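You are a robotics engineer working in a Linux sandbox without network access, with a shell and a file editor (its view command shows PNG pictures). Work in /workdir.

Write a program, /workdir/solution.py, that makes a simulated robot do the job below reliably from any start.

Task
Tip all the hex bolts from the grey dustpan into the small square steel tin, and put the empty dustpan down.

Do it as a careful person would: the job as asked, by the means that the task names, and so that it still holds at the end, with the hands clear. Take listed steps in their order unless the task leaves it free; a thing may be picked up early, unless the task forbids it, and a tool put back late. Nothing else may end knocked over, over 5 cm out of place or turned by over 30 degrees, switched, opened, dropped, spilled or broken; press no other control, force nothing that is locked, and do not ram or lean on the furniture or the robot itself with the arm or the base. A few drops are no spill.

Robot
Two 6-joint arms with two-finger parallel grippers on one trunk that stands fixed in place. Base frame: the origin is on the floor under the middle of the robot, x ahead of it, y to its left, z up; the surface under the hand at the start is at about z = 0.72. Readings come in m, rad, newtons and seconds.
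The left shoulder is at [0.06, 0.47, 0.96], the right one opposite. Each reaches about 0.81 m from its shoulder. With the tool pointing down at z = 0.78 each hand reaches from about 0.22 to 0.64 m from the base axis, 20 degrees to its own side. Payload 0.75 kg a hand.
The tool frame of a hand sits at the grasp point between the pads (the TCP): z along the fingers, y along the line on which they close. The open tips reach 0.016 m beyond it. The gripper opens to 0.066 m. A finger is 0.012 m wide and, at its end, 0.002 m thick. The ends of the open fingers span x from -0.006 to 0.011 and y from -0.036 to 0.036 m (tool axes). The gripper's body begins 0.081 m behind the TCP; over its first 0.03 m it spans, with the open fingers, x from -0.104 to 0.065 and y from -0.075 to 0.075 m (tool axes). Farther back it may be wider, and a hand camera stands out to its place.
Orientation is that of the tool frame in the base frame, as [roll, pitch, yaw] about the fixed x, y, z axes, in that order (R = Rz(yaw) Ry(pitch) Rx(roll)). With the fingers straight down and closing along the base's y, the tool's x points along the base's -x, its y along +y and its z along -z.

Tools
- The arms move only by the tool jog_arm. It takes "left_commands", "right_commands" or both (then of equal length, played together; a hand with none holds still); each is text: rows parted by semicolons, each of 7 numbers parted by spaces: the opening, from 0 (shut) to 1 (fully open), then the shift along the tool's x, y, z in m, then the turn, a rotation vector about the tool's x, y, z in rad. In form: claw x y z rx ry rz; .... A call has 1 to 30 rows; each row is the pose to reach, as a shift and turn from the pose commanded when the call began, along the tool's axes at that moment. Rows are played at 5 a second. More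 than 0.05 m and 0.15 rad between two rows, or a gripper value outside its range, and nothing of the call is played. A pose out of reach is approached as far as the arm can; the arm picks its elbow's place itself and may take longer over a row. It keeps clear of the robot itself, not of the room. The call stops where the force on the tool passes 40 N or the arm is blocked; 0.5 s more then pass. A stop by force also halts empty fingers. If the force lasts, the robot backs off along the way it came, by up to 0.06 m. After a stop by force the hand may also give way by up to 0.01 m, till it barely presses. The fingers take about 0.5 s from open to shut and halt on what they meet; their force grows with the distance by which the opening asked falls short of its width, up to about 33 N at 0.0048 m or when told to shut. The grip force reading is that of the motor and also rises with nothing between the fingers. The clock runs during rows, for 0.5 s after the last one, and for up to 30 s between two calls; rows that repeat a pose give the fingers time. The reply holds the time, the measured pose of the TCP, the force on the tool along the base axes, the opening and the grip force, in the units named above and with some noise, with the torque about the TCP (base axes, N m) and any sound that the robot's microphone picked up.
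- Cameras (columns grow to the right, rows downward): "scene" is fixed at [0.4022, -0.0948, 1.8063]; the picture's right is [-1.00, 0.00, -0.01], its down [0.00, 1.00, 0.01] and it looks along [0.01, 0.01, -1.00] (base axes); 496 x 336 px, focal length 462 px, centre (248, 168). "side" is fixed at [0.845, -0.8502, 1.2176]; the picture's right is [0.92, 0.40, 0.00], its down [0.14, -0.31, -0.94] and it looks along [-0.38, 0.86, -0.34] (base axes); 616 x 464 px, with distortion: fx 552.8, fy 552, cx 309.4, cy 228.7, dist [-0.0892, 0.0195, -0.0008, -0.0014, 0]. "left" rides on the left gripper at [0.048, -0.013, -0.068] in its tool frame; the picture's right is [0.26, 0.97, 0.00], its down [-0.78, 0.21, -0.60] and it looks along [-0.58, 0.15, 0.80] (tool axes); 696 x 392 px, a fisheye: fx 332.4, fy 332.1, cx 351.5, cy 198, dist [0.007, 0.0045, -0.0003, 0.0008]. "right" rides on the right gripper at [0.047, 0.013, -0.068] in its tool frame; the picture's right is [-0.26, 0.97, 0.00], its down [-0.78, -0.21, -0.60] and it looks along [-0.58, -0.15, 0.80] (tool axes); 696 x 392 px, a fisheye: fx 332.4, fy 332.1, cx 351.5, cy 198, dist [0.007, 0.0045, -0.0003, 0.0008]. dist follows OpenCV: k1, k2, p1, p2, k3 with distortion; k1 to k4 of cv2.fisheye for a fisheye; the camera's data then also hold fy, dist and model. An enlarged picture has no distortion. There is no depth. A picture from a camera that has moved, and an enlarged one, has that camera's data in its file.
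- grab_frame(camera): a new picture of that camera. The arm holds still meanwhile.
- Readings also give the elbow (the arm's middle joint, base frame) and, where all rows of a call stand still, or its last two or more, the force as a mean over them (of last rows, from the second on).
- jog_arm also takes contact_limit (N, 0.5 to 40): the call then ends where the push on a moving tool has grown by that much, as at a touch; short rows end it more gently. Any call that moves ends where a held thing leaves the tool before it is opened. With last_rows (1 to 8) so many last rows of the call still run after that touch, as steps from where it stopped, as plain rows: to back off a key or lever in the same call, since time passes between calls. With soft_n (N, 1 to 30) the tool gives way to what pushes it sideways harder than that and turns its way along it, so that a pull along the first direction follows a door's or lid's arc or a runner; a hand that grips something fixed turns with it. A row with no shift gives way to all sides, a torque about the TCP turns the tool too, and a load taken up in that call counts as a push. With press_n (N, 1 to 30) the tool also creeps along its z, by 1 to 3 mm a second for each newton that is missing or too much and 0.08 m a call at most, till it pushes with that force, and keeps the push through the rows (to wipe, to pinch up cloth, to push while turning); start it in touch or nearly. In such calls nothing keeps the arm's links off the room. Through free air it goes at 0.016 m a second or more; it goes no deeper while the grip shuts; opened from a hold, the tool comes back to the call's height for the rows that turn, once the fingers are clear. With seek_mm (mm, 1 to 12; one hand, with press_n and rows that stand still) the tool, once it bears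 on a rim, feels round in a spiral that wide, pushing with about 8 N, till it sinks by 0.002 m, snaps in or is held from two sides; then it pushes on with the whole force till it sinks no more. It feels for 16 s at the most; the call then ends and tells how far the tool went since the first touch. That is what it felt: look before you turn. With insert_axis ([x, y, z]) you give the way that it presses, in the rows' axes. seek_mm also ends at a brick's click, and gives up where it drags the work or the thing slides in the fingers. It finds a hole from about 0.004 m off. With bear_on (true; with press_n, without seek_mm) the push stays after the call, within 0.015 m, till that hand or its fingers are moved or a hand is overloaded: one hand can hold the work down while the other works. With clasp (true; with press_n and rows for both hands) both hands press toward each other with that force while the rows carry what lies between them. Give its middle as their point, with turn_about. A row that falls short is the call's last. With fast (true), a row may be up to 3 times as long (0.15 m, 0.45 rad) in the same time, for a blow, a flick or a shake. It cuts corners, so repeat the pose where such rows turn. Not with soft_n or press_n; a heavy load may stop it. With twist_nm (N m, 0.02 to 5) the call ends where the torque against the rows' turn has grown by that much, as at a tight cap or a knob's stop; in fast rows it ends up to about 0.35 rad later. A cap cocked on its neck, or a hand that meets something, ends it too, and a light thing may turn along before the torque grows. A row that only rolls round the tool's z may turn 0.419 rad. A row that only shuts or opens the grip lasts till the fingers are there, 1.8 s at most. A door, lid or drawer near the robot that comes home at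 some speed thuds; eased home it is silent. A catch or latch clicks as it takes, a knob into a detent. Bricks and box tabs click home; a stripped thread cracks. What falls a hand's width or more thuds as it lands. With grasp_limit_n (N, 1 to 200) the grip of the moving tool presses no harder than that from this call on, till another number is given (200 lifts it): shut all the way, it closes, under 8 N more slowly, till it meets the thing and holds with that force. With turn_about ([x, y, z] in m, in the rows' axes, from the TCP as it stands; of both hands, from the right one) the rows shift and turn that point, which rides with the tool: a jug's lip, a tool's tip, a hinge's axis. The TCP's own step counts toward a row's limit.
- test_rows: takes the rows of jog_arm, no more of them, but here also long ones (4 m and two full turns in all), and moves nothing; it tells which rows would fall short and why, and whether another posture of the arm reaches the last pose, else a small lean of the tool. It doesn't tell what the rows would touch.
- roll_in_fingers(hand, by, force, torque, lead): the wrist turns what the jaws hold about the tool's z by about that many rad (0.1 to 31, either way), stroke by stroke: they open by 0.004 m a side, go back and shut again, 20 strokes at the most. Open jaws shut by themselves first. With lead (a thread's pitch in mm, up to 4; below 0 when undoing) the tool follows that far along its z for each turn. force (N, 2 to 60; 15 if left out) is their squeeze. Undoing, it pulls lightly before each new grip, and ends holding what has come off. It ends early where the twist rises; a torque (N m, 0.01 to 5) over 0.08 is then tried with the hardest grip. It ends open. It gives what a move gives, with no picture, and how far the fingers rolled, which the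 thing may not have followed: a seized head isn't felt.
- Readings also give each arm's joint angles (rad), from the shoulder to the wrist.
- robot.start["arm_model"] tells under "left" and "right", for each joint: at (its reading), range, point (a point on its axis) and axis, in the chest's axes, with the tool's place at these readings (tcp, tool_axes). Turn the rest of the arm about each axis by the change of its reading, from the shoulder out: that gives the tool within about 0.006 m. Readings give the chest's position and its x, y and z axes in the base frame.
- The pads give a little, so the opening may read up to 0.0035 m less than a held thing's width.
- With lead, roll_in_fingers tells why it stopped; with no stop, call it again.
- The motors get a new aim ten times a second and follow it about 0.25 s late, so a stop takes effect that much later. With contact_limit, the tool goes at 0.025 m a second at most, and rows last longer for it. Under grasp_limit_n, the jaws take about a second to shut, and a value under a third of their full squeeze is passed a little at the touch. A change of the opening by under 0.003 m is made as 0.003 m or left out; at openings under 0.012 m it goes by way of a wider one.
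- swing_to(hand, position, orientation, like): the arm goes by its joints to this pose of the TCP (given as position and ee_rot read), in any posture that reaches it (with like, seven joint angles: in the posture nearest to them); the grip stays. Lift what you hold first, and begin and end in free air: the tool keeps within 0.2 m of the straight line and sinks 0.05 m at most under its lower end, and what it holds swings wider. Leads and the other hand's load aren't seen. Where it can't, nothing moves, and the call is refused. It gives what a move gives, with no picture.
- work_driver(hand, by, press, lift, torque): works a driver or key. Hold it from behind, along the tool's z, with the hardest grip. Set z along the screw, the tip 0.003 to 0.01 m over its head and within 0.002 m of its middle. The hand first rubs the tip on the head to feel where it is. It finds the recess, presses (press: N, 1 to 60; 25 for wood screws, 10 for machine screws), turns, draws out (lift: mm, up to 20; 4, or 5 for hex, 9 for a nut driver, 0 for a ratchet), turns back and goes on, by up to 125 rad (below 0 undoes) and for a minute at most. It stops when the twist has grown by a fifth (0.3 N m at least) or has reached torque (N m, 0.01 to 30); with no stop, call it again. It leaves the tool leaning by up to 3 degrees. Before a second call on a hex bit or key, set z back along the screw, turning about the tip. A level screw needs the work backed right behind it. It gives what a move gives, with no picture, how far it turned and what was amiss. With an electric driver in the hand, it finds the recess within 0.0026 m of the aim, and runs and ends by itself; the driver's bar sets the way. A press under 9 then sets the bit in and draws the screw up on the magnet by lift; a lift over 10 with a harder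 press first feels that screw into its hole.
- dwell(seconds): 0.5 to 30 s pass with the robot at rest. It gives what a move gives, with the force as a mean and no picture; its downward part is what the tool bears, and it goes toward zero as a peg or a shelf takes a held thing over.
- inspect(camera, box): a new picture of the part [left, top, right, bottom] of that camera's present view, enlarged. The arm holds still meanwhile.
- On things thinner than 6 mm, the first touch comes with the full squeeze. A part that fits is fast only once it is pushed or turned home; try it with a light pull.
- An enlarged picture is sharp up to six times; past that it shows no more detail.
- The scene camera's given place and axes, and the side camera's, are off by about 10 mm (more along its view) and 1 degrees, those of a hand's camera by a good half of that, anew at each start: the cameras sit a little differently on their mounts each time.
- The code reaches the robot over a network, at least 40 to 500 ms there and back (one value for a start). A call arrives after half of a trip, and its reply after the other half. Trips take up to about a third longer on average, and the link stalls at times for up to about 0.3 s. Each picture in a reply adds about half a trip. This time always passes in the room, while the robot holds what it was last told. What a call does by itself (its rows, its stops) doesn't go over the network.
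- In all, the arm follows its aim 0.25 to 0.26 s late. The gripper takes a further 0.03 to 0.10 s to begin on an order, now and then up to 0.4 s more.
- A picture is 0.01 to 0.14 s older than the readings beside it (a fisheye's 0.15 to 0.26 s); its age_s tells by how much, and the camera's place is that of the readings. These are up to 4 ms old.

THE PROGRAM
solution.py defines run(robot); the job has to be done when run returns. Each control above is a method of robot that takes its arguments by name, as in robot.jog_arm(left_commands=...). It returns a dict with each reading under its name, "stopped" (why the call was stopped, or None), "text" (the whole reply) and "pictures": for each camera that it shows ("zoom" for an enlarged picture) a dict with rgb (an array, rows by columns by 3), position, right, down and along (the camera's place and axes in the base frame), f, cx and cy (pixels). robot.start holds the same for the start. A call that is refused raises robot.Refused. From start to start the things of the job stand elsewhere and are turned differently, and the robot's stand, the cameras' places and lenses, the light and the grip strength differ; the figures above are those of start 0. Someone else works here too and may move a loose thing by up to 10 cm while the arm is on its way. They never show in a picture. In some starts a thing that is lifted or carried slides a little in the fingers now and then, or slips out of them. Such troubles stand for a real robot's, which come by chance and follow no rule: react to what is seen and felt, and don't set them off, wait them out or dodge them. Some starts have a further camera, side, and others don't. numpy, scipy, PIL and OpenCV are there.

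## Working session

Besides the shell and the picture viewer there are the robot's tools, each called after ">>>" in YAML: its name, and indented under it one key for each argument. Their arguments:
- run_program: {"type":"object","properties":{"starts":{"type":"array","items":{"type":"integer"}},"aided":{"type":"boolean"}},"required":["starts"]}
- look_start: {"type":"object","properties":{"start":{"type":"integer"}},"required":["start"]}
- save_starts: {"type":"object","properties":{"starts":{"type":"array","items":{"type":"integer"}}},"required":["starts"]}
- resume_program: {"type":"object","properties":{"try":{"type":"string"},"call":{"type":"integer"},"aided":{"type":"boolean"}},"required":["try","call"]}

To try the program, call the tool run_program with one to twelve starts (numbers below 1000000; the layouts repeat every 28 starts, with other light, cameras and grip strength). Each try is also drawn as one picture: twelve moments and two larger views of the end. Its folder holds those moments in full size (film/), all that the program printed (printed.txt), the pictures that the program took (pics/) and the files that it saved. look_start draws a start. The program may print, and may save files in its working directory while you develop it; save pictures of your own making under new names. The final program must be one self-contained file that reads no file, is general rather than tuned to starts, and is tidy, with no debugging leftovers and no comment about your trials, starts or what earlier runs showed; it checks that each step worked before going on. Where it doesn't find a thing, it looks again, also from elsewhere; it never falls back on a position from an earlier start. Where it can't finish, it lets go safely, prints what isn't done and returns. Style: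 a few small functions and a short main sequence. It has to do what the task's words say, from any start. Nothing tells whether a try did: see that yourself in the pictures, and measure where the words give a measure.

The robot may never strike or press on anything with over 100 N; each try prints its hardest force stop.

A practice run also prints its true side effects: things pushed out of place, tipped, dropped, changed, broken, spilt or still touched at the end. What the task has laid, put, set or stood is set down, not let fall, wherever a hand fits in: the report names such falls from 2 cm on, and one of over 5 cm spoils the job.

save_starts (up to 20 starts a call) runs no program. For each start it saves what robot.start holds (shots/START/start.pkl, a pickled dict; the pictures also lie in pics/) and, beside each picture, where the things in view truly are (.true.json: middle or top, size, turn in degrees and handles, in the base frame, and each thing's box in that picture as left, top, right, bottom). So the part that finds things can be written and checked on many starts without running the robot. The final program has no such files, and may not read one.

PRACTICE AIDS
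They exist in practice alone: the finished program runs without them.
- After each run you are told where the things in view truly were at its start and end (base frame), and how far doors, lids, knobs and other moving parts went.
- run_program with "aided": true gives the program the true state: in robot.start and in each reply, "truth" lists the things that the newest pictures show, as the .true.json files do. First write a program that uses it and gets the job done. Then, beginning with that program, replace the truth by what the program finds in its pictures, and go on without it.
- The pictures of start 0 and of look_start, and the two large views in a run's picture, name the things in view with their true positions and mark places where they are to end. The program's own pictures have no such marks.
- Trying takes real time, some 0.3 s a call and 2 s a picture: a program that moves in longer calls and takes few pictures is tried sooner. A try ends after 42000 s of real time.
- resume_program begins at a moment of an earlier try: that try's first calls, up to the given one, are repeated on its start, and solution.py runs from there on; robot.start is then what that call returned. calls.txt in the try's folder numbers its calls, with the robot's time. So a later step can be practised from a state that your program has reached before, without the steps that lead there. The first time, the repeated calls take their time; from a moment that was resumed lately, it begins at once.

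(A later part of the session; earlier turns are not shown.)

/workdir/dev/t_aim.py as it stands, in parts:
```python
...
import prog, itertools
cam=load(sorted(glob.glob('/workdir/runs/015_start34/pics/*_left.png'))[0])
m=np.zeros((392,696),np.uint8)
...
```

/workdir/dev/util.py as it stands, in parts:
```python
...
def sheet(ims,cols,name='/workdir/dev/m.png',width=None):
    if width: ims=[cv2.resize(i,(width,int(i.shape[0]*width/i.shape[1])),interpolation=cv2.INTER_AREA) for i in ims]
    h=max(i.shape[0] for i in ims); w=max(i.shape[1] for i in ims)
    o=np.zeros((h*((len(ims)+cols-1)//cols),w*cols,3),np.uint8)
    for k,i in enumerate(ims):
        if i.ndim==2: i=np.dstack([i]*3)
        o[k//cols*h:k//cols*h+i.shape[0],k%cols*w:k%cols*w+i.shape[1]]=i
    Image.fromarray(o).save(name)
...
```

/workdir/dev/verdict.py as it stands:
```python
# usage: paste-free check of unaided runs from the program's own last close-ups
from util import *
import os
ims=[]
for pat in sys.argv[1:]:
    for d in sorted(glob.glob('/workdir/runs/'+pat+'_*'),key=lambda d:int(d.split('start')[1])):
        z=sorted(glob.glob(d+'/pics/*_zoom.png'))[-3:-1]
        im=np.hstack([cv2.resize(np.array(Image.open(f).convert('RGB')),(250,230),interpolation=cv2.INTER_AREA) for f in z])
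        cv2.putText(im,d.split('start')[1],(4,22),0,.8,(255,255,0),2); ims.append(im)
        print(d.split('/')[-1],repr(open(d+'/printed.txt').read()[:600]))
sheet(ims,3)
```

>>> run_program:
  starts: [200,201,202,203,204,205,206,207,208,209,210,211]

```text
start 200: the program ran to its end; ended at 109 s after 70 calls; force stops 0; side effects: none; picture: runs/019_start200/film.png
truly, at the start (base frame, m): dustpan middle [0.498, -0.3, 0.752], turned -180.0 degrees; drip tray middle [0.445, -0.094, 0.745], turned 0.0 degrees; hex bolt middle [0.46, -0.33, 0.73], turned 180.0 degrees; hex bolt middle [0.46, -0.31, 0.73], turned -180.0 degrees; hex bolt middle [0.46, -0.29, 0.73], turned -180.0 degrees; brass priming plug middle [0.53, 0.14, 0.73], turned -180.0 degrees; pressure gauge middle [0.6, -0.562, 0.801], turned -90.0 degrees
truly, at the end (base frame, m): dustpan middle [0.507, -0.306, 0.752], turned 179.0 degrees; drip tray middle [0.445, -0.094, 0.745], turned 0.0 degrees; hex bolt middle [0.412, -0.095, 0.744], turned -145.0 degrees; hex bolt middle [0.452, -0.039, 0.73], turned 168.0 degrees; hex bolt middle [0.406, -0.054, 0.728], turned -111.0 degrees; pressure gauge middle [0.6, -0.562, 0.801], turned -90.0 degrees; pressure gauge middle [0.54, 0.389, 0.732], turned -180.0 degrees; terminal box middle [0.6, 0.56, 0.745], turned -90.0 degrees; brass priming plug middle [0.6, -0.64, 0.77], turned -90.0 degrees

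start 201: the program ran to its end; ended at 120 s after 69 calls; force stops 0; side effects: none; picture: runs/019_start201/film.png
truly, at the start (base frame, m): dustpan middle [0.598, -0.3, 0.752], turned -180.0 degrees; drip tray middle [0.389, -0.017, 0.745], turned -17.0 degrees; hex bolt middle [0.56, -0.33, 0.73], turned 180.0 degrees; hex bolt middle [0.56, -0.31, 0.73], turned -180.0 degrees; hex bolt middle [0.56, -0.29, 0.73], turned -180.0 degrees; brass priming plug middle [0.63, 0.14, 0.73], turned -180.0 degrees
truly, at the end (base frame, m): dustpan middle [0.606, -0.309, 0.752], turned 178.0 degrees; drip tray middle [0.389, -0.017, 0.745], turned -17.0 degrees; hex bolt middle [0.319, -0.056, 0.729], turned 173.0 degrees; hex bolt middle [0.342, -0.013, 0.729], turned 139.0 degrees; hex bolt middle [0.322, -0.043, 0.73], turned -6.0 degrees

start 202: the program ran to its end; ended at 113 s after 71 calls; force stops 0; side effects: none; picture: runs/019_start202/film.png
truly, at the start (base frame, m): dustpan middle [0.498, -0.25, 0.752], turned 180.0 degrees; drip tray middle [0.501, 0.06, 0.745], turned -36.0 degrees; hex bolt middle [0.46, -0.28, 0.73], turned 180.0 degrees; hex bolt middle [0.46, -0.26, 0.73], turned 180.0 degrees; hex bolt middle [0.46, -0.24, 0.73], turned 180.0 degrees; brass priming plug middle [0.53, 0.19, 0.73], turned 180.0 degrees
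truly, at the end (base frame, m): dustpan middle [0.504, -0.247, 0.752], turned 179.0 degrees; drip tray middle [0.501, 0.06, 0.745], turned -36.0 degrees; hex bolt middle [0.452, 0.046, 0.728], turned 5.0 degrees; hex bolt middle [0.473, 0.103, 0.728], turned -162.0 degrees; hex bolt middle [0.447, 0.06, 0.735], turned -72.0 degrees; pressure gauge middle [0.6, -0.512, 0.801], turned -90.0 degrees; pressure gauge middle [0.54, 0.439, 0.732], turned 180.0 degrees; far cover screw middle [0.6, 0.55, 0.779], slid to 0.0 (shut 0.0, open 0.007); brass priming plug middle [0.6, -0.59, 0.77], turned -90.0 degrees; brass manifold block middle [0.6, -0.55, 0.74], turned -90.0 degrees
truly, parts that move: far cover screw slides from 0 (shut) to 7 (open) mm: 0 at the start, 0 to 0 on the way, 0 at the end

start 203: the program ran to its end; ended at 215 s after 129 calls; force stops 0; side effects: none; picture: runs/019_start203/film.png
truly, at the start (base frame, m): dustpan middle [0.548, -0.2, 0.752], turned 180.0 degrees; drip tray middle [0.374, 0.078, 0.745], turned 35.0 degrees; hex bolt middle [0.51, -0.23, 0.73], turned 180.0 degrees; hex bolt middle [0.51, -0.21, 0.73], turned 180.0 degrees; hex bolt middle [0.51, -0.19, 0.73], turned 180.0 degrees
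truly, at the end (base frame, m): dustpan middle [0.557, -0.193, 0.752], turned 178.0 degrees; drip tray middle [0.374, 0.078, 0.745], turned 35.0 degrees; hex bolt middle [0.299, 0.076, 0.729], turned -85.0 degrees; hex bolt middle [0.329, 0.077, 0.729], turned 75.0 degrees; hex bolt middle [0.319, 0.11, 0.744], turned -61.0 degrees; pressure gauge middle [0.65, -0.462, 0.801], turned -90.0 degrees; pressure gauge middle [0.59, 0.489, 0.732], turned 180.0 degrees; brass priming plug middle [0.65, -0.54, 0.77], turned -90.0 degrees

start 204: the program ran to its end; ended at 116 s after 69 calls; force stops 0; side effects: none; picture: runs/019_start204/film.png
truly, at the start (base frame, m): dustpan middle [0.548, -0.3, 0.752], turned -180.0 degrees; drip tray middle [0.462, -0.03, 0.745], turned 31.0 degrees; hex bolt middle [0.51, -0.33, 0.73], turned 180.0 degrees; hex bolt middle [0.51, -0.31, 0.73], turned -180.0 degrees; hex bolt middle [0.51, -0.29, 0.73], turned -180.0 degrees; brass priming plug middle [0.58, 0.14, 0.73], turned -180.0 degrees
truly, at the end (base frame, m): dustpan middle [0.549, -0.299, 0.752], turned 180.0 degrees; drip tray middle [0.462, -0.03, 0.745], turned 31.0 degrees; hex bolt middle [0.439, -0.05, 0.728], turned 11.0 degrees; hex bolt middle [0.432, 0.001, 0.728], turned -47.0 degrees; hex bolt middle [0.441, 0.006, 0.729], turned -61.0 degrees; pressure gauge middle [0.65, -0.562, 0.801], turned -90.0 degrees; pressure gauge middle [0.59, 0.389, 0.732], turned -180.0 degrees; far cover screw middle [0.65, 0.5, 0.779], slid to 0.0 (shut 0.0, open 0.007)
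truly, parts that move: far cover screw slides from 0 (shut) to 7 (open) mm: 0 at the start, 0 to 0 on the way, 0 at the end

start 205: the program ran to its end; ended at 120 s after 66 calls; force stops 0; side effects: none; picture: runs/019_start205/film.png
truly, at the start (base frame, m): dustpan middle [0.498, -0.25, 0.752], turned 180.0 degrees; drip tray middle [0.326, 0.065, 0.745], turned 140.0 degrees; hex bolt middle [0.46, -0.28, 0.73], turned 180.0 degrees; hex bolt middle [0.46, -0.26, 0.73], turned 180.0 degrees; hex bolt middle [0.46, -0.24, 0.73], turned 180.0 degrees; brass priming plug middle [0.53, 0.19, 0.73], turned 180.0 degrees; brass manifold block middle [0.6, 0.3, 0.74], turned -90.0 degrees
truly, at the end (base frame, m): dustpan middle [0.504, -0.234, 0.752], turned -180.0 degrees; drip tray middle [0.326, 0.065, 0.745], turned 140.0 degrees; hex bolt middle [0.3, 0.041, 0.729], turned -81.0 degrees; hex bolt middle [0.303, 0.134, 0.73], turned -163.0 degrees; hex bolt middle [0.273, 0.056, 0.729], turned -107.0 degrees; pressure gauge middle [0.6, -0.512, 0.801], turned -90.0 degrees; pressure gauge middle [0.54, 0.439, 0.732], turned 180.0 degrees; far cover screw middle [0.6, 0.55, 0.779], slid to 0.0 (shut 0.0, open 0.007); brass priming plug middle [0.6, -0.59, 0.77], turned -90.0 degrees; brass manifold block middle [0.6, -0.55, 0.74], turned -90.0 degrees
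truly, parts that move: far cover screw slides from 0 (shut) to 7 (open) mm: 0 at the start, 0 to 0 on the way, 0 at the end

start 206: the program ran to its end; ended at 146 s after 89 calls; force stops 0; side effects: none; picture: runs/019_start206/film.png
truly, at the start (base frame, m): dustpan middle [0.498, -0.25, 0.752], turned 180.0 degrees; drip tray middle [0.366, 0.07, 0.745], turned -20.0 degrees; hex bolt middle [0.46, -0.28, 0.73], turned 180.0 degrees; hex bolt middle [0.46, -0.26, 0.73], turned 180.0 degrees; hex bolt middle [0.46, -0.24, 0.73], turned 180.0 degrees; brass priming plug middle [0.53, 0.19, 0.73], turned 180.0 degrees
truly, at the end (base frame, m): dustpan middle [0.486, -0.246, 0.752], turned -180.0 degrees; drip tray middle [0.366, 0.07, 0.745], turned -19.0 degrees; hex bolt middle [0.33, 0.096, 0.728], turned 133.0 degrees; hex bolt middle [0.326, 0.133, 0.73], turned 97.0 degrees; hex bolt middle [0.305, 0.073, 0.731], turned 110.0 degrees; pressure gauge middle [0.6, -0.512, 0.801], turned -90.0 degrees; pressure gauge middle [0.54, 0.439, 0.732], turned 180.0 degrees; far cover screw middle [0.6, 0.55, 0.779], slid to 0.0 (shut 0.0, open 0.007); brass priming plug middle [0.6, -0.59, 0.77], turned -90.0 degrees; brass manifold block middle [0.6, -0.55, 0.74], turned -90.0 degrees
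truly, parts that move: far cover screw slides from 0 (shut) to 7 (open) mm: 0 at the start, 0 to 0 on the way, 0 at the end
Starting over: stopped in row 6 (right hand): the held thing left the tool; the commanded pose is now the measured one

start 207: the program ran to its end; ended at 231 s after 121 calls; force stops 0; side effects: none; picture: runs/019_start207/film.png
truly, at the start (base frame, m): dustpan middle [0.548, -0.3, 0.752], turned -180.0 degrees; drip tray middle [0.476, -0.069, 0.745], turned 102.0 degrees; hex bolt middle [0.51, -0.33, 0.73], turned 180.0 degrees; hex bolt middle [0.51, -0.31, 0.73], turned -180.0 degrees; hex bolt middle [0.51, -0.29, 0.73], turned -180.0 degrees; brass priming plug middle [0.58, 0.14, 0.73], turned -180.0 degrees
truly, at the end (base frame, m): dustpan middle [0.557, -0.296, 0.752], turned 178.0 degrees; drip tray middle [0.476, -0.069, 0.745], turned 102.0 degrees; hex bolt middle [0.457, -0.019, 0.73], turned 91.0 degrees; hex bolt middle [0.458, -0.063, 0.73], turned 19.0 degrees; hex bolt middle [0.408, -0.028, 0.729], turned 103.0 degrees; pressure gauge middle [0.65, -0.562, 0.801], turned -90.0 degrees; pressure gauge middle [0.59, 0.389, 0.732], turned -180.0 degrees; far cover screw middle [0.65, 0.5, 0.779], slid to 0.0 (shut 0.0, open 0.007)
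truly, parts that move: far cover screw slides from 0 (shut) to 7 (open) mm: 0 at the start, 0 to 0 on the way, 0 at the end

start 208: the program ran to its end; ended at 126 s after 68 calls; force stops 0; side effects: none; picture: runs/019_start208/film.png
truly, at the start (base frame, m): dustpan middle [0.598, -0.3, 0.752], turned 180.0 degrees; drip tray middle [0.395, 0.037, 0.745], turned 32.0 degrees; hex bolt middle [0.56, -0.33, 0.73], turned 180.0 degrees; hex bolt middle [0.56, -0.31, 0.73], turned 180.0 degrees; hex bolt middle [0.56, -0.29, 0.73], turned 180.0 degrees; brass priming plug middle [0.63, 0.14, 0.73], turned 180.0 degrees
truly, at the end (base frame, m): dustpan middle [0.599, -0.297, 0.752], turned -180.0 degrees; drip tray middle [0.395, 0.037, 0.745], turned 32.0 degrees; hex bolt middle [0.334, 0.054, 0.729], turned -128.0 degrees; hex bolt middle [0.345, 0.016, 0.731], turned -134.0 degrees; hex bolt middle [0.317, 0.058, 0.728], turned 37.0 degrees

start 209: the program ran to its end; ended at 105 s after 66 calls; force stops 0; side effects: none; picture: runs/019_start209/film.png
truly, at the start (base frame, m): dustpan middle [0.498, -0.25, 0.752], turned 180.0 degrees; drip tray middle [0.419, 0.024, 0.745], turned -70.0 degrees; hex bolt middle [0.46, -0.28, 0.73], turned 180.0 degrees; hex bolt middle [0.46, -0.26, 0.73], turned 180.0 degrees; hex bolt middle [0.46, -0.24, 0.73], turned 180.0 degrees; pressure gauge middle [0.6, -0.512, 0.801], turned -90.0 degrees; brass priming plug middle [0.53, 0.19, 0.73], turned 180.0 degrees; brass priming plug middle [0.6, -0.59, 0.77], turned -90.0 degrees; brass manifold block middle [0.6, -0.55, 0.74], turned -90.0 degrees
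truly, at the end (base frame, m): dustpan middle [0.494, -0.251, 0.752], turned -179.0 degrees; drip tray middle [0.419, 0.024, 0.745], turned -70.0 degrees; hex bolt middle [0.346, 0.068, 0.744], turned 44.0 degrees; hex bolt middle [0.375, 0.064, 0.729], turned 145.0 degrees; hex bolt middle [0.371, 0.079, 0.744], turned -45.0 degrees; pressure gauge middle [0.6, -0.512, 0.801], turned -90.0 degrees; pressure gauge middle [0.54, 0.439, 0.732], turned 180.0 degrees; far cover screw middle [0.6, 0.55, 0.779], slid to 0.0 (shut 0.0, open 0.007); brass priming plug middle [0.6, -0.59, 0.77], turned -90.0 degrees; brass manifold block middle [0.6, -0.55, 0.74], turned -90.0 degrees
truly, parts that move: far cover screw slides from 0 (shut) to 7 (open) mm: 0 at the start, 0 to 0 on the way, 0 at the end

start 210: the program ran to its end; ended at 122 s after 69 calls; force stops 0; side effects: none; picture: runs/019_start210/film.png
truly, at the start (base frame, m): dustpan middle [0.548, -0.3, 0.752], turned 180.0 degrees; drip tray middle [0.406, -0.064, 0.745], turned 29.0 degrees; hex bolt middle [0.51, -0.33, 0.73], turned 180.0 degrees; hex bolt middle [0.51, -0.31, 0.73], turned 180.0 degrees; hex bolt middle [0.51, -0.29, 0.73], turned 180.0 degrees; brass priming plug middle [0.58, 0.14, 0.73], turned 180.0 degrees; pressure gauge middle [0.65, -0.562, 0.801], turned -90.0 degrees
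truly, at the end (base frame, m): dustpan middle [0.546, -0.307, 0.752], turned -178.0 degrees; drip tray middle [0.406, -0.064, 0.745], turned 29.0 degrees; hex bolt middle [0.377, -0.08, 0.729], turned -112.0 degrees; hex bolt middle [0.39, -0.096, 0.729], turned -133.0 degrees; hex bolt middle [0.408, -0.037, 0.731], turned 109.0 degrees; pressure gauge middle [0.65, -0.562, 0.801], turned -90.0 degrees; far cover screw middle [0.65, 0.5, 0.779], slid to 0.0 (shut 0.0, open 0.007); pressure gauge middle [0.59, 0.389, 0.732], turned 180.0 degrees
truly, parts that move: far cover screw slides from 0 (shut) to 7 (open) mm: 0 at the start, 0 to 0 on the way, 0 at the end

start 211: the program ran to its end; ended at 133 s after 70 calls; force stops 0; side effects: none; picture: runs/019_start211/film.png
truly, at the start (base frame, m): dustpan middle [0.548, -0.25, 0.752], turned 180.0 degrees; drip tray middle [0.389, 0.02, 0.745], turned -112.0 degrees; hex bolt middle [0.51, -0.28, 0.73], turned 180.0 degrees; hex bolt middle [0.51, -0.26, 0.73], turned 180.0 degrees; hex bolt middle [0.51, -0.24, 0.73], turned 180.0 degrees; brass priming plug middle [0.58, 0.19, 0.73], turned 180.0 degrees
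truly, at the end (base frame, m): dustpan middle [0.551, -0.247, 0.752], turned 180.0 degrees; drip tray middle [0.389, 0.02, 0.745], turned -112.0 degrees; hex bolt middle [0.363, 0.012, 0.729], turned 26.0 degrees; hex bolt middle [0.397, -0.017, 0.73], turned 93.0 degrees; hex bolt middle [0.364, 0.043, 0.729], turned -151.0 degrees; pressure gauge middle [0.65, -0.512, 0.801], turned -90.0 degrees; pressure gauge middle [0.59, 0.439, 0.732], turned 180.0 degrees; far cover screw middle [0.65, 0.55, 0.779], slid to 0.0 (shut 0.0, open 0.007)
truly, parts that move: far cover screw slides from 0 (shut) to 7 (open) mm: 0 at the start, 0 to 0 on the way, 0 at the end
```

```bash
cd /workdir/dev; cat > inside.py <<'E'
import sys,numpy as np
for l in sys.stdin:
    if not l.strip(): continue
    s,x,y,a,*b=map(float,l.split()); a=np.radians(a); B=np.reshape(b,(-1,3))
    d=B[:,:2]-(x,y); u=d@[np.cos(a),np.sin(a)]; v=d@[-np.sin(a),np.cos(a)]
    print(int(s),'in',int(((abs(u)<78)&(abs(v)<68)&(B[:,2]<760)).sum()),'of',len(B),' max|u|',int(abs(u).max()),'max|v|',int(abs(v).max()))
E
python3 inside.py <<'E'
200 445 -94 0 412 -95 744 452 -39 730 406 -54 728
201 389 -17 -17 319 -56 729 342 -13 729 322 -43 730
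202 501 60 -36 452 46 728 473 103 728 447 60 735
203 374 78 35 299 76 729 329 77 729 319 110 744
204 462 -30 31 439 -50 728 432 1 728 441 6 729
205 326 65 140 300 41 729 303 134 730 273 56 729
206 366 70 -19 330 96 728 326 133 730 305 73 731
207 476 -69 102 457 -19 730 458 -63 730 408 -28 729
208 395 37 32 334 54 729 345 16 731 317 58 728
209 419 24 -70 346 68 744 375 64 729 371 79 744
210 406 -64 29 377 -80 729 390 -96 729 408 -37 731
211 389 20 -112 363 12 729 397 -17 730 364 43 729
E
OMP_NUM_THREADS=1 python3 verdict.py 019
```

```text
200 in 3 of 3  max|u| 39 max|v| 55
201 in 3 of 3  max|u| 56 max|v| 57
202 in 3 of 3  max|u| 47 max|v| 40
203 in 3 of 3  max|u| 62 max|v| 57
204 in 3 of 3  max|u| 30 max|v| 42
205 in 3 of 3  max|u| 61 max|v| 40
206 in 3 of 3  max|u| 58 max|v| 46
207 in 3 of 3  max|u| 54 max|v| 57
208 in 3 of 3  max|u| 55 max|v| 59
209 in 3 of 3  max|u| 68 max|v| 53
210 in 3 of 3  max|u| 33 max|v| 22
211 in 3 of 3  max|u| 31 max|v| 31
019_start200 ''
019_start201 ''
019_start202 ''
019_start203 ''
019_start204 ''
019_start205 ''
019_start206 'Starting over: stopped in row 6 (right hand): the held thing left the tool; the commanded pose is now the measured one\n'
019_start207 ''
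019_start208 ''
019_start209 ''
019_start210 ''
019_start211 ''
```

View /workdir/dev/m.png

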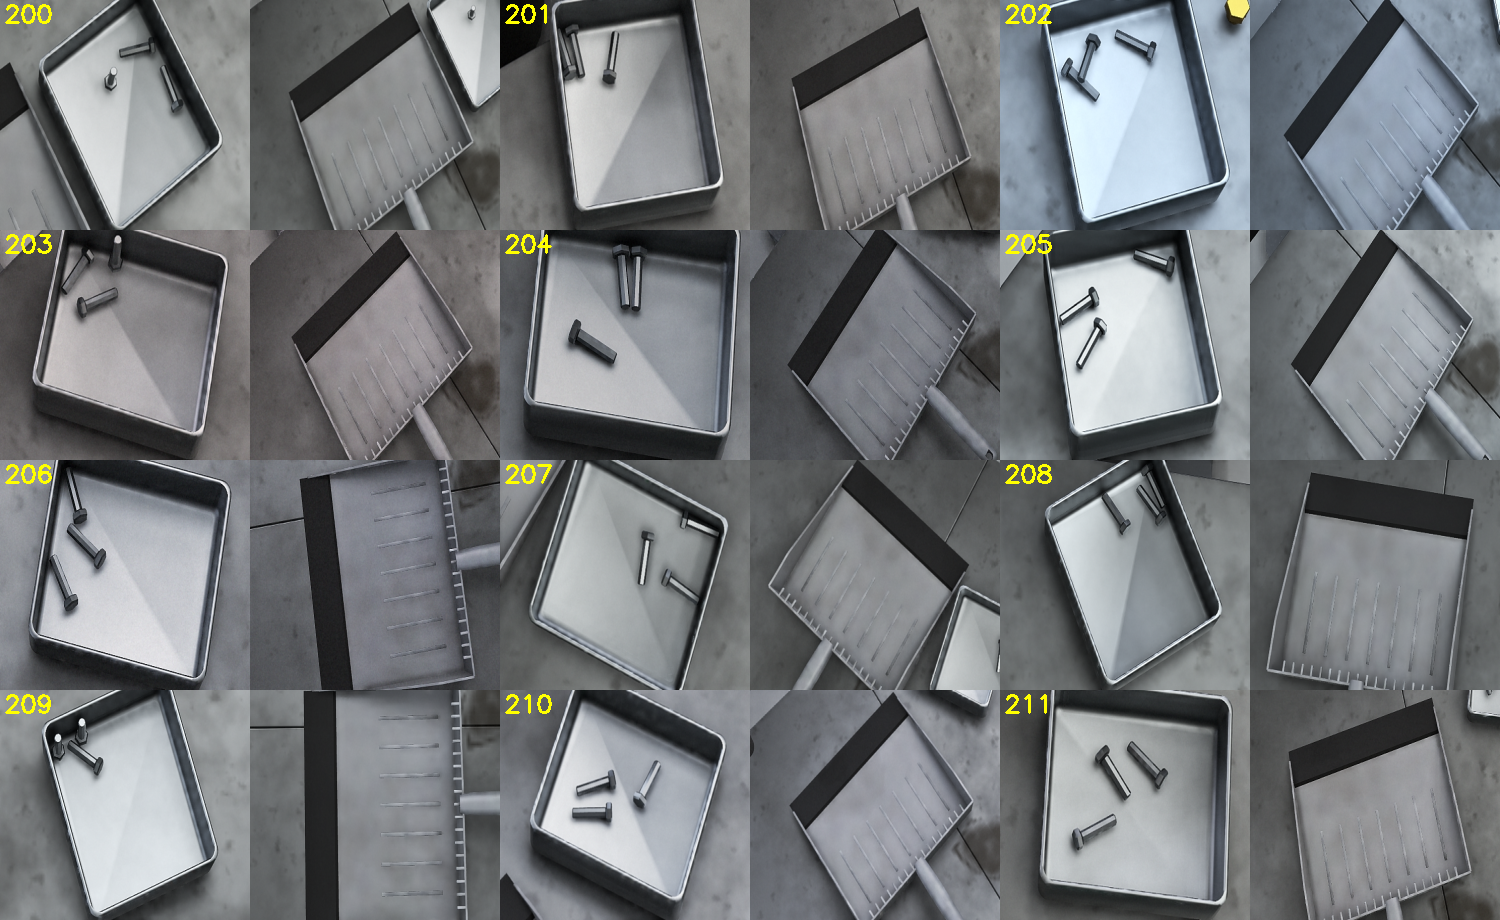

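>>> run_program:
  starts: [212,213,214,215,216,217,218,219,220,221,222,223]

```text
start 212: the program ran to its end; ended at 114 s after 69 calls; force stops 0; side effects: none; picture: runs/020_start212/film.png
truly, at the start (base frame, m): dustpan middle [0.598, -0.25, 0.752], turned 180.0 degrees; drip tray middle [0.577, -0.007, 0.745], turned 109.0 degrees; hex bolt middle [0.56, -0.28, 0.73], turned 180.0 degrees; hex bolt middle [0.56, -0.26, 0.73], turned 180.0 degrees; hex bolt middle [0.56, -0.24, 0.73], turned 180.0 degrees; pressure gauge middle [0.7, -0.512, 0.801], turned -90.0 degrees; brass priming plug middle [0.63, 0.19, 0.73], turned 180.0 degrees
truly, at the end (base frame, m): dustpan middle [0.6, -0.246, 0.752], turned 179.0 degrees; drip tray middle [0.577, -0.007, 0.745], turned 109.0 degrees; hex bolt middle [0.538, 0.004, 0.729], turned -144.0 degrees; hex bolt middle [0.514, 0.019, 0.728], turned 128.0 degrees; hex bolt middle [0.515, 0.033, 0.735], turned -120.0 degrees

start 213: the program ran to its end; ended at 116 s after 71 calls; force stops 0; side effects: none; picture: runs/020_start213/film.png
truly, at the start (base frame, m): dustpan middle [0.598, -0.25, 0.752], turned 180.0 degrees; drip tray middle [0.431, 0.066, 0.745], turned 24.0 degrees; hex bolt middle [0.56, -0.28, 0.73], turned 180.0 degrees; hex bolt middle [0.56, -0.26, 0.73], turned 180.0 degrees; hex bolt middle [0.56, -0.24, 0.73], turned 180.0 degrees
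truly, at the end (base frame, m): dustpan middle [0.6, -0.252, 0.752], turned 180.0 degrees; drip tray middle [0.431, 0.066, 0.745], turned 24.0 degrees; hex bolt middle [0.359, 0.082, 0.729], turned 139.0 degrees; hex bolt middle [0.383, 0.088, 0.731], turned 151.0 degrees; hex bolt middle [0.174, 0.046, 0.053], turned -51.0 degrees

start 214: the program ran to its end; ended at 152 s after 95 calls; force stops 0; side effects: none; picture: runs/020_start214/film.png
truly, at the start (base frame, m): dustpan middle [0.598, -0.25, 0.752], turned -180.0 degrees; drip tray middle [0.392, 0.129, 0.745], turned 61.0 degrees; hex bolt middle [0.56, -0.28, 0.73], turned 180.0 degrees; hex bolt middle [0.56, -0.26, 0.73], turned -180.0 degrees; hex bolt middle [0.56, -0.24, 0.73], turned -180.0 degrees; brass priming plug middle [0.63, 0.19, 0.73], turned -180.0 degrees
truly, at the end (base frame, m): dustpan middle [0.599, -0.257, 0.752], turned 179.0 degrees; drip tray middle [0.392, 0.129, 0.745], turned 61.0 degrees; hex bolt middle [0.349, 0.138, 0.728], turned -44.0 degrees; hex bolt middle [0.332, 0.116, 0.729], turned 144.0 degrees; hex bolt middle [0.335, 0.092, 0.728], turned 126.0 degrees
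Starting over: stopped in row 8 (right hand): the held thing left the tool; the commanded pose is now the measured one

start 215: the program ran to its end; ended at 119 s after 69 calls; force stops 0; side effects: none; picture: runs/020_start215/film.png
truly, at the start (base frame, m): dustpan middle [0.548, -0.25, 0.752], turned 180.0 degrees; drip tray middle [0.323, 0.079, 0.745], turned -167.0 degrees; hex bolt middle [0.51, -0.28, 0.73], turned 180.0 degrees; hex bolt middle [0.51, -0.26, 0.73], turned 180.0 degrees; hex bolt middle [0.51, -0.24, 0.73], turned 180.0 degrees
truly, at the end (base frame, m): dustpan middle [0.556, -0.25, 0.752], turned 179.0 degrees; drip tray middle [0.323, 0.079, 0.745], turned -167.0 degrees; hex bolt middle [0.282, 0.048, 0.728], turned -39.0 degrees; hex bolt middle [0.271, 0.084, 0.73], turned -173.0 degrees; hex bolt middle [0.264, 0.11, 0.73], turned 164.0 degrees; pressure gauge middle [0.65, -0.512, 0.801], turned -90.0 degrees; pressure gauge middle [0.59, 0.439, 0.732], turned 180.0 degrees; far cover screw middle [0.65, 0.55, 0.779], slid to 0.0 (shut 0.0, open 0.007)
truly, parts that move: far cover screw slides from 0 (shut) to 7 (open) mm: 0 at the start, 0 to 0 on the way, 0 at the end

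start 216: the program ran to its end; ended at 139 s after 72 calls; force stops 0; side effects: none; picture: runs/020_start216/film.png
truly, at the start (base frame, m): dustpan middle [0.498, -0.3, 0.752], turned -180.0 degrees; drip tray middle [0.317, 0.092, 0.745], turned -75.0 degrees; hex bolt middle [0.46, -0.33, 0.73], turned 180.0 degrees; hex bolt middle [0.46, -0.31, 0.73], turned -180.0 degrees; hex bolt middle [0.46, -0.29, 0.73], turned -180.0 degrees; brass priming plug middle [0.53, 0.14, 0.73], turned -180.0 degrees; brass manifold block middle [0.6, 0.25, 0.74], turned -90.0 degrees
truly, at the end (base frame, m): dustpan middle [0.508, -0.304, 0.752], turned 178.0 degrees; drip tray middle [0.317, 0.092, 0.745], turned -75.0 degrees; hex bolt middle [0.269, 0.112, 0.73], turned -151.0 degrees; hex bolt middle [0.298, 0.097, 0.731], turned 160.0 degrees; hex bolt middle [0.275, 0.138, 0.728], turned -10.0 degrees; pressure gauge middle [0.6, -0.562, 0.801], turned -90.0 degrees; far cover screw middle [0.6, 0.5, 0.779], slid to 0.0 (shut 0.0, open 0.007); pressure gauge middle [0.54, 0.389, 0.732], turned -180.0 degrees; near cover screw middle [0.6, 0.62, 0.779], slid to 0.0 (shut 0.0, open 0.007); terminal box middle [0.6, 0.56, 0.745], turned -90.0 degrees; brass priming plug middle [0.6, -0.64, 0.77], turned -90.0 degrees
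truly, parts that move: far cover screw slides from 0 (shut) to 7 (open) mm: 0 at the start, 0 to 0 on the way, 0 at the end; near cover screw slides from 0 (shut) to 7 (open) mm: 0 at the start, 0 to 0 on the way, 0 at the end

start 217: the program ran to its end; ended at 253 s after 150 calls; force stops 0; side effects: none; picture: runs/020_start217/film.png
truly, at the start (base frame, m): dustpan middle [0.548, -0.2, 0.752], turned 180.0 degrees; drip tray middle [0.357, 0.154, 0.745], turned 53.0 degrees; hex bolt middle [0.51, -0.23, 0.73], turned 180.0 degrees; hex bolt middle [0.51, -0.21, 0.73], turned 180.0 degrees; hex bolt middle [0.51, -0.19, 0.73], turned 180.0 degrees
truly, at the end (base frame, m): dustpan middle [0.56, -0.218, 0.752], turned 176.0 degrees; drip tray middle [0.357, 0.154, 0.745], turned 53.0 degrees; hex bolt middle [0.306, 0.124, 0.728], turned -48.0 degrees; hex bolt middle [0.369, 0.178, 0.728], turned -118.0 degrees; hex bolt middle [0.292, 0.16, 0.73], turned -132.0 degrees; pressure gauge middle [0.65, -0.462, 0.801], turned -90.0 degrees; pressure gauge middle [0.59, 0.489, 0.732], turned 180.0 degrees; brass priming plug middle [0.65, -0.54, 0.77], turned -90.0 degrees
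Starting over: stopped in row 7 (right hand): the held thing left the tool; the commanded pose is now the measured one

start 218: the program ran to its end; ended at 135 s after 74 calls; force stops 0; side effects: none; picture: runs/020_start218/film.png
truly, at the start (base frame, m): dustpan middle [0.498, -0.25, 0.752], turned -180.0 degrees; drip tray middle [0.298, 0.105, 0.745], turned 68.0 degrees; hex bolt middle [0.46, -0.28, 0.73], turned 180.0 degrees; hex bolt middle [0.46, -0.26, 0.73], turned -180.0 degrees; hex bolt middle [0.46, -0.24, 0.73], turned -180.0 degrees; pressure gauge middle [0.6, -0.512, 0.801], turned -90.0 degrees; brass priming plug middle [0.53, 0.19, 0.73], turned -180.0 degrees
truly, at the end (base frame, m): dustpan middle [0.505, -0.241, 0.752], turned 179.0 degrees; drip tray middle [0.298, 0.105, 0.745], turned 68.0 degrees; hex bolt middle [0.246, 0.076, 0.729], turned -117.0 degrees; hex bolt middle [0.293, 0.133, 0.731], turned -95.0 degrees; hex bolt middle [0.32, 0.151, 0.729], turned -82.0 degrees; pressure gauge middle [0.6, -0.512, 0.801], turned -90.0 degrees; pressure gauge middle [0.54, 0.439, 0.732], turned -180.0 degrees; far cover screw middle [0.6, 0.55, 0.779], slid to 0.0 (shut 0.0, open 0.007); brass priming plug middle [0.6, -0.59, 0.77], turned -90.0 degrees; brass manifold block middle [0.6, -0.55, 0.74], turned -90.0 degrees
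truly, parts that move: far cover screw slides from 0 (shut) to 7 (open) mm: 0 at the start, 0 to 0 on the way, 0 at the end

start 219: the program ran to its end; ended at 210 s after 124 calls; force stops 0; side effects: none; picture: runs/020_start219/film.png
truly, at the start (base frame, m): dustpan middle [0.598, -0.25, 0.752], turned -180.0 degrees; drip tray middle [0.458, -0.009, 0.745], turned 158.0 degrees; hex bolt middle [0.56, -0.28, 0.73], turned 180.0 degrees; hex bolt middle [0.56, -0.26, 0.73], turned -180.0 degrees; hex bolt middle [0.56, -0.24, 0.73], turned -180.0 degrees; brass priming plug middle [0.63, 0.19, 0.73], turned -180.0 degrees
truly, at the end (base frame, m): dustpan middle [0.605, -0.265, 0.752], turned 176.0 degrees; drip tray middle [0.457, -0.009, 0.745], turned 158.0 degrees; hex bolt middle [0.45, -0.058, 0.728], turned 12.0 degrees; hex bolt middle [0.453, 0.041, 0.73], turned 32.0 degrees; hex bolt middle [0.401, -0.011, 0.744], turned 44.0 degrees

start 220: the program ran to its end; ended at 138 s after 72 calls; force stops 0; side effects: none; picture: runs/020_start220/film.png
truly, at the start (base frame, m): dustpan middle [0.598, -0.3, 0.752], turned 180.0 degrees; drip tray middle [0.408, -0.061, 0.745], turned 177.0 degrees; hex bolt middle [0.56, -0.33, 0.73], turned 180.0 degrees; hex bolt middle [0.56, -0.31, 0.73], turned 180.0 degrees; hex bolt middle [0.56, -0.29, 0.73], turned 180.0 degrees; brass priming plug middle [0.63, 0.14, 0.73], turned 180.0 degrees
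truly, at the end (base frame, m): dustpan middle [0.6, -0.287, 0.752], turned -179.0 degrees; drip tray middle [0.408, -0.061, 0.745], turned 177.0 degrees; hex bolt middle [0.347, -0.039, 0.729], turned -96.0 degrees; hex bolt middle [0.376, -0.078, 0.73], turned -172.0 degrees; hex bolt middle [0.388, -0.008, 0.73], turned 7.0 degrees

start 221: the program ran to its end; ended at 113 s after 65 calls; force stops 0; side effects: none; picture: runs/020_start221/film.png
truly, at the start (base frame, m): dustpan middle [0.498, -0.3, 0.752], turned 180.0 degrees; drip tray middle [0.385, -0.034, 0.745], turned 158.0 degrees; hex bolt middle [0.46, -0.33, 0.73], turned 180.0 degrees; hex bolt middle [0.46, -0.31, 0.73], turned 180.0 degrees; hex bolt middle [0.46, -0.29, 0.73], turned 180.0 degrees; brass priming plug middle [0.53, 0.14, 0.73], turned 180.0 degrees; brass manifold block middle [0.6, 0.25, 0.74], turned -90.0 degrees
truly, at the end (base frame, m): dustpan middle [0.501, -0.298, 0.752], turned -180.0 degrees; drip tray middle [0.385, -0.034, 0.745], turned 158.0 degrees; hex bolt middle [0.338, -0.055, 0.731], turned -36.0 degrees; hex bolt middle [0.362, 0.018, 0.729], turned 104.0 degrees; hex bolt middle [0.263, 0.049, 0.727], turned 139.0 degrees; pressure gauge middle [0.6, -0.562, 0.801], turned -90.0 degrees; far cover screw middle [0.6, 0.5, 0.779], slid to 0.0 (shut 0.0, open 0.007); pressure gauge middle [0.54, 0.389, 0.732], turned 180.0 degrees; terminal box middle [0.6, 0.56, 0.745], turned -90.0 degrees; brass priming plug middle [0.6, -0.64, 0.77], turned -90.0 degrees
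truly, parts that move: far cover screw slides from 0 (shut) to 7 (open) mm: 0 at the start, 0 to 0 on the way, 0 at the end
Not done: a bolt seems to lie beside the tin.

start 222: the program ran to its end; ended at 121 s after 69 calls; force stops 0; side effects: none; picture: runs/020_start222/film.png
truly, at the start (base frame, m): dustpan middle [0.548, -0.25, 0.752], turned 180.0 degrees; drip tray middle [0.459, 0.12, 0.745], turned -86.0 degrees; hex bolt middle [0.51, -0.28, 0.73], turned 180.0 degrees; hex bolt middle [0.51, -0.26, 0.73], turned 180.0 degrees; hex bolt middle [0.51, -0.24, 0.73], turned 180.0 degrees; brass priming plug middle [0.58, 0.19, 0.73], turned 180.0 degrees
truly, at the end (base frame, m): dustpan middle [0.548, -0.243, 0.752], turned 179.0 degrees; drip tray middle [0.459, 0.12, 0.745], turned -85.0 degrees; hex bolt middle [0.414, 0.104, 0.729], turned -91.0 degrees; hex bolt middle [0.412, 0.174, 0.736], turned -166.0 degrees; hex bolt middle [0.397, 0.161, 0.731], turned -86.0 degrees; pressure gauge middle [0.65, -0.512, 0.801], turned -90.0 degrees; pressure gauge middle [0.59, 0.439, 0.732], turned 180.0 degrees; far cover screw middle [0.65, 0.55, 0.779], slid to 0.0 (shut 0.0, open 0.007)
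truly, parts that move: far cover screw slides from 0 (shut) to 7 (open) mm: 0 at the start, 0 to 0 on the way, 0 at the end

start 223: the program ran to its end; ended at 215 s after 124 calls; force stops 0; side effects: none; picture: runs/020_start223/film.png
truly, at the start (base frame, m): dustpan middle [0.548, -0.25, 0.752], turned 180.0 degrees; drip tray middle [0.514, 0.028, 0.745], turned -135.0 degrees; hex bolt middle [0.51, -0.28, 0.73], turned 180.0 degrees; hex bolt middle [0.51, -0.26, 0.73], turned 180.0 degrees; hex bolt middle [0.51, -0.24, 0.73], turned 180.0 degrees; pressure gauge middle [0.65, -0.512, 0.801], turned -90.0 degrees
truly, at the end (base frame, m): dustpan middle [0.551, -0.237, 0.752], turned 179.0 degrees; drip tray middle [0.514, 0.028, 0.745], turned -135.0 degrees; hex bolt middle [0.516, 0.089, 0.731], turned 27.0 degrees; hex bolt middle [0.502, 0.008, 0.729], turned -96.0 degrees; hex bolt middle [0.525, 0.018, 0.729], turned -95.0 degrees; pressure gauge middle [0.65, -0.512, 0.801], turned -90.0 degrees; pressure gauge middle [0.59, 0.439, 0.732], turned 180.0 degrees; far cover screw middle [0.65, 0.55, 0.779], slid to 0.0 (shut 0.0, open 0.007)
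truly, parts that move: far cover screw slides from 0 (shut) to 7 (open) mm: 0 at the start, 0 to 0 on the way, 0 at the end
```

```bash
cd /workdir/dev; cat > second.py <<'E'
from util import *
ims=[]
for r in sys.argv[1:]:
    d=glob.glob('/workdir/runs/'+r)[0]; Z=sorted(glob.glob(d+'/pics/*_zoom.png')); print(r,len(Z))
    for f in Z[4:7]:
        im=cv2.resize(np.array(Image.open(f).convert('RGB')),(330,280),interpolation=cv2.INTER_AREA); cv2.putText(im,d.split('start')[1],(4,22),0,.8,(255,255,0),2); ims.append(im)
sheet(ims,3)
E
OMP_NUM_THREADS=1 python3 second.py 019_start203 019_start207
```

```text
019_start203 11
019_start207 11
```

View /workdir/dev/m.png

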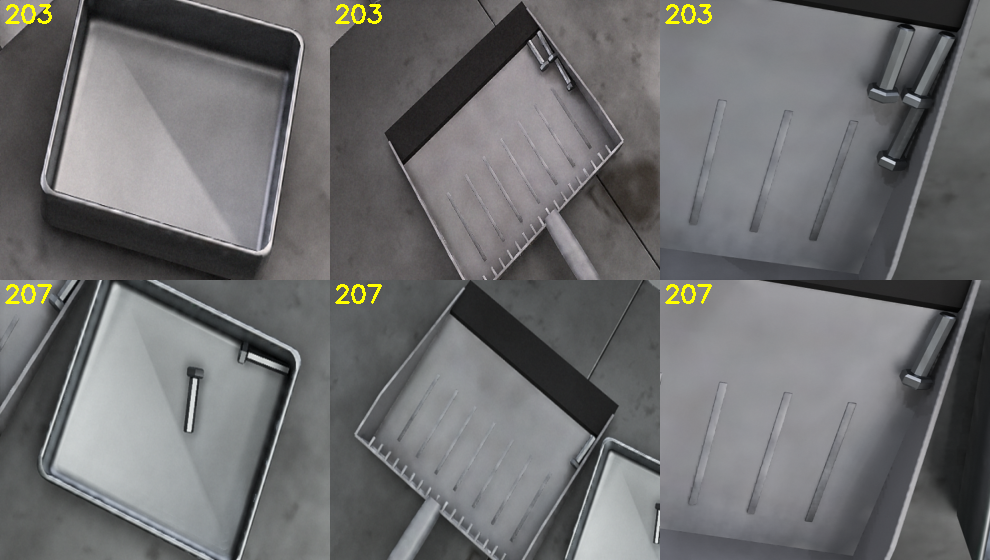

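```bash
cd /workdir/dev; python3 inside.py <<'E'
212 577 -7 109 538 4 729 514 19 728 515 33 735
213 431 66 24 359 82 729 383 88 731 174 46 53
214 392 129 61 349 138 728 332 116 729 335 92 728
215 323 79 -167 282 48 728 271 84 730 264 110 730
216 317 92 -75 269 112 730 298 97 731 275 138 728
217 357 154 53 306 124 728 369 178 728 292 160 730
218 298 105 68 246 76 729 293 133 731 320 151 729
219 457 -9 158 450 -58 728 453 41 730 401 -11 744
220 408 -61 177 347 -39 729 376 -78 730 388 -8 730
221 385 -34 158 338 -55 731 362 18 729 263 49 727
222 459 120 -85 414 104 729 412 174 736 397 161 731
223 514 28 -135 516 89 731 502 8 729 525 18 729
E
cat exits.py | head -40; ls ../runs/020_start213/pics | grep png | tr '\n' ' '; cut -c1-90 ../runs/020_start213/calls.txt | sed -n '28,45p'; cat > lefts.py <<'E'
from util import *
ims=[]
for r in sys.argv[1:]:
    d=glob.glob('/workdir/runs/'+r)[0]; Z=sorted(glob.glob(d+'/pics/*_left.png'))
    for f in Z[-3:]:
        im=cv2.resize(np.array(Image.open(f).convert('RGB'))[60:392,160:520],None,fx=1.45,fy=1.45,interpolation=cv2.INTER_CUBIC); cv2.putText(im,d.split('start')[1]+' '+f[-12:-9],(4,22),0,.8,(255,255,0),2); ims.append(im)
sheet(ims,3)
E
OMP_NUM_THREADS=1 python3 lefts.py 020_start213 020_start221
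```

```text
212 in 3 of 3  max|u| 58 max|v| 51
213 in 2 of 3  max|u| 242 max|v| 86
214 in 3 of 3  max|u| 59 max|v| 46
215 in 3 of 3  max|u| 50 max|v| 43
216 in 3 of 3  max|u| 55 max|v| 41
217 in 3 of 3  max|u| 54 max|v| 55
218 in 3 of 3  max|u| 50 max|v| 37
219 in 3 of 3  max|u| 51 max|v| 48
220 in 3 of 3  max|u| 62 max|v| 51
221 in 2 of 3  max|u| 144 max|v| 39
222 in 3 of 3  max|u| 57 max|v| 58
223 in 3 of 3  max|u| 44 max|v| 41
from util import *
for pat in sys.argv[1:]:
  for d in sorted(glob.glob('/workdir/runs/'+pat+'*'),key=lambda d:(d.split('_')[0],int(d.split('start')[1]))):
    try: log,fits=pickle.load(open(d+'/log.pkl','rb'))
    except Exception as e: continue
    T={}; out=[]; prev=0; pt=0
    for n,name,kw,r in log:
        C={}
        for t in r.get('truth') or []: C.setdefault(t['name'],[]).append(t)
        T.update(C)
        if 'hex bolt' in C and 'drip tray' in T and 'dustpan' in T:
            tin=T['drip tray'][0]; P=frame((*tin['centre'][:2],.72),turn('z',rad(tin['yaw']))); B=place(inv(P),[b['centre'] for b in C['hex bolt']])
            k=((abs(B[:,0])<.078)&(abs(B[:,1])<.068)&(B[:,2]<.05)).sum()
            t=T['dustpan'][0]['tilt']
            if k>prev: out+= [f"{pt}-{t}"]*(k-prev); prev=k
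            pt=t
    print(d.split('/')[-1],out)
000_left.png 000_right.png 000_scene.png 000_side.png 005_scene.png 006_zoom.png 007_scene.png 008_zoom.png 010_right.png 011_zoom.png 014_left.png 017_right.png 018_scene.png 027_left.png 028_zoom.png 034_left.png 040_left.png 042_left.png 048_left.png 052_left.png 077_scene.png 078_zoom.png 079_scene.png 080_zoom.png 082_right.png 083_zoom.png 28 47.5 s grab_frame
29 49.6 s jog_arm
30 54.0 s jog_arm
31 55.1 s jog_arm
32 55.2 s grab_frame
33 58.5 s jog_arm
34 58.7 s grab_frame
35 61.3 s jog_arm
36 62.4 s jog_arm
37 63.4 s jog_arm
38 64.3 s jog_arm
39 64.4 s grab_frame
40 68.2 s jog_arm
41 69.2 s jog_arm
42 69.3 s grab_frame
43 73.9 s jog_arm
44 75.9 s jog_arm
45 77.0 s jog_arm
```

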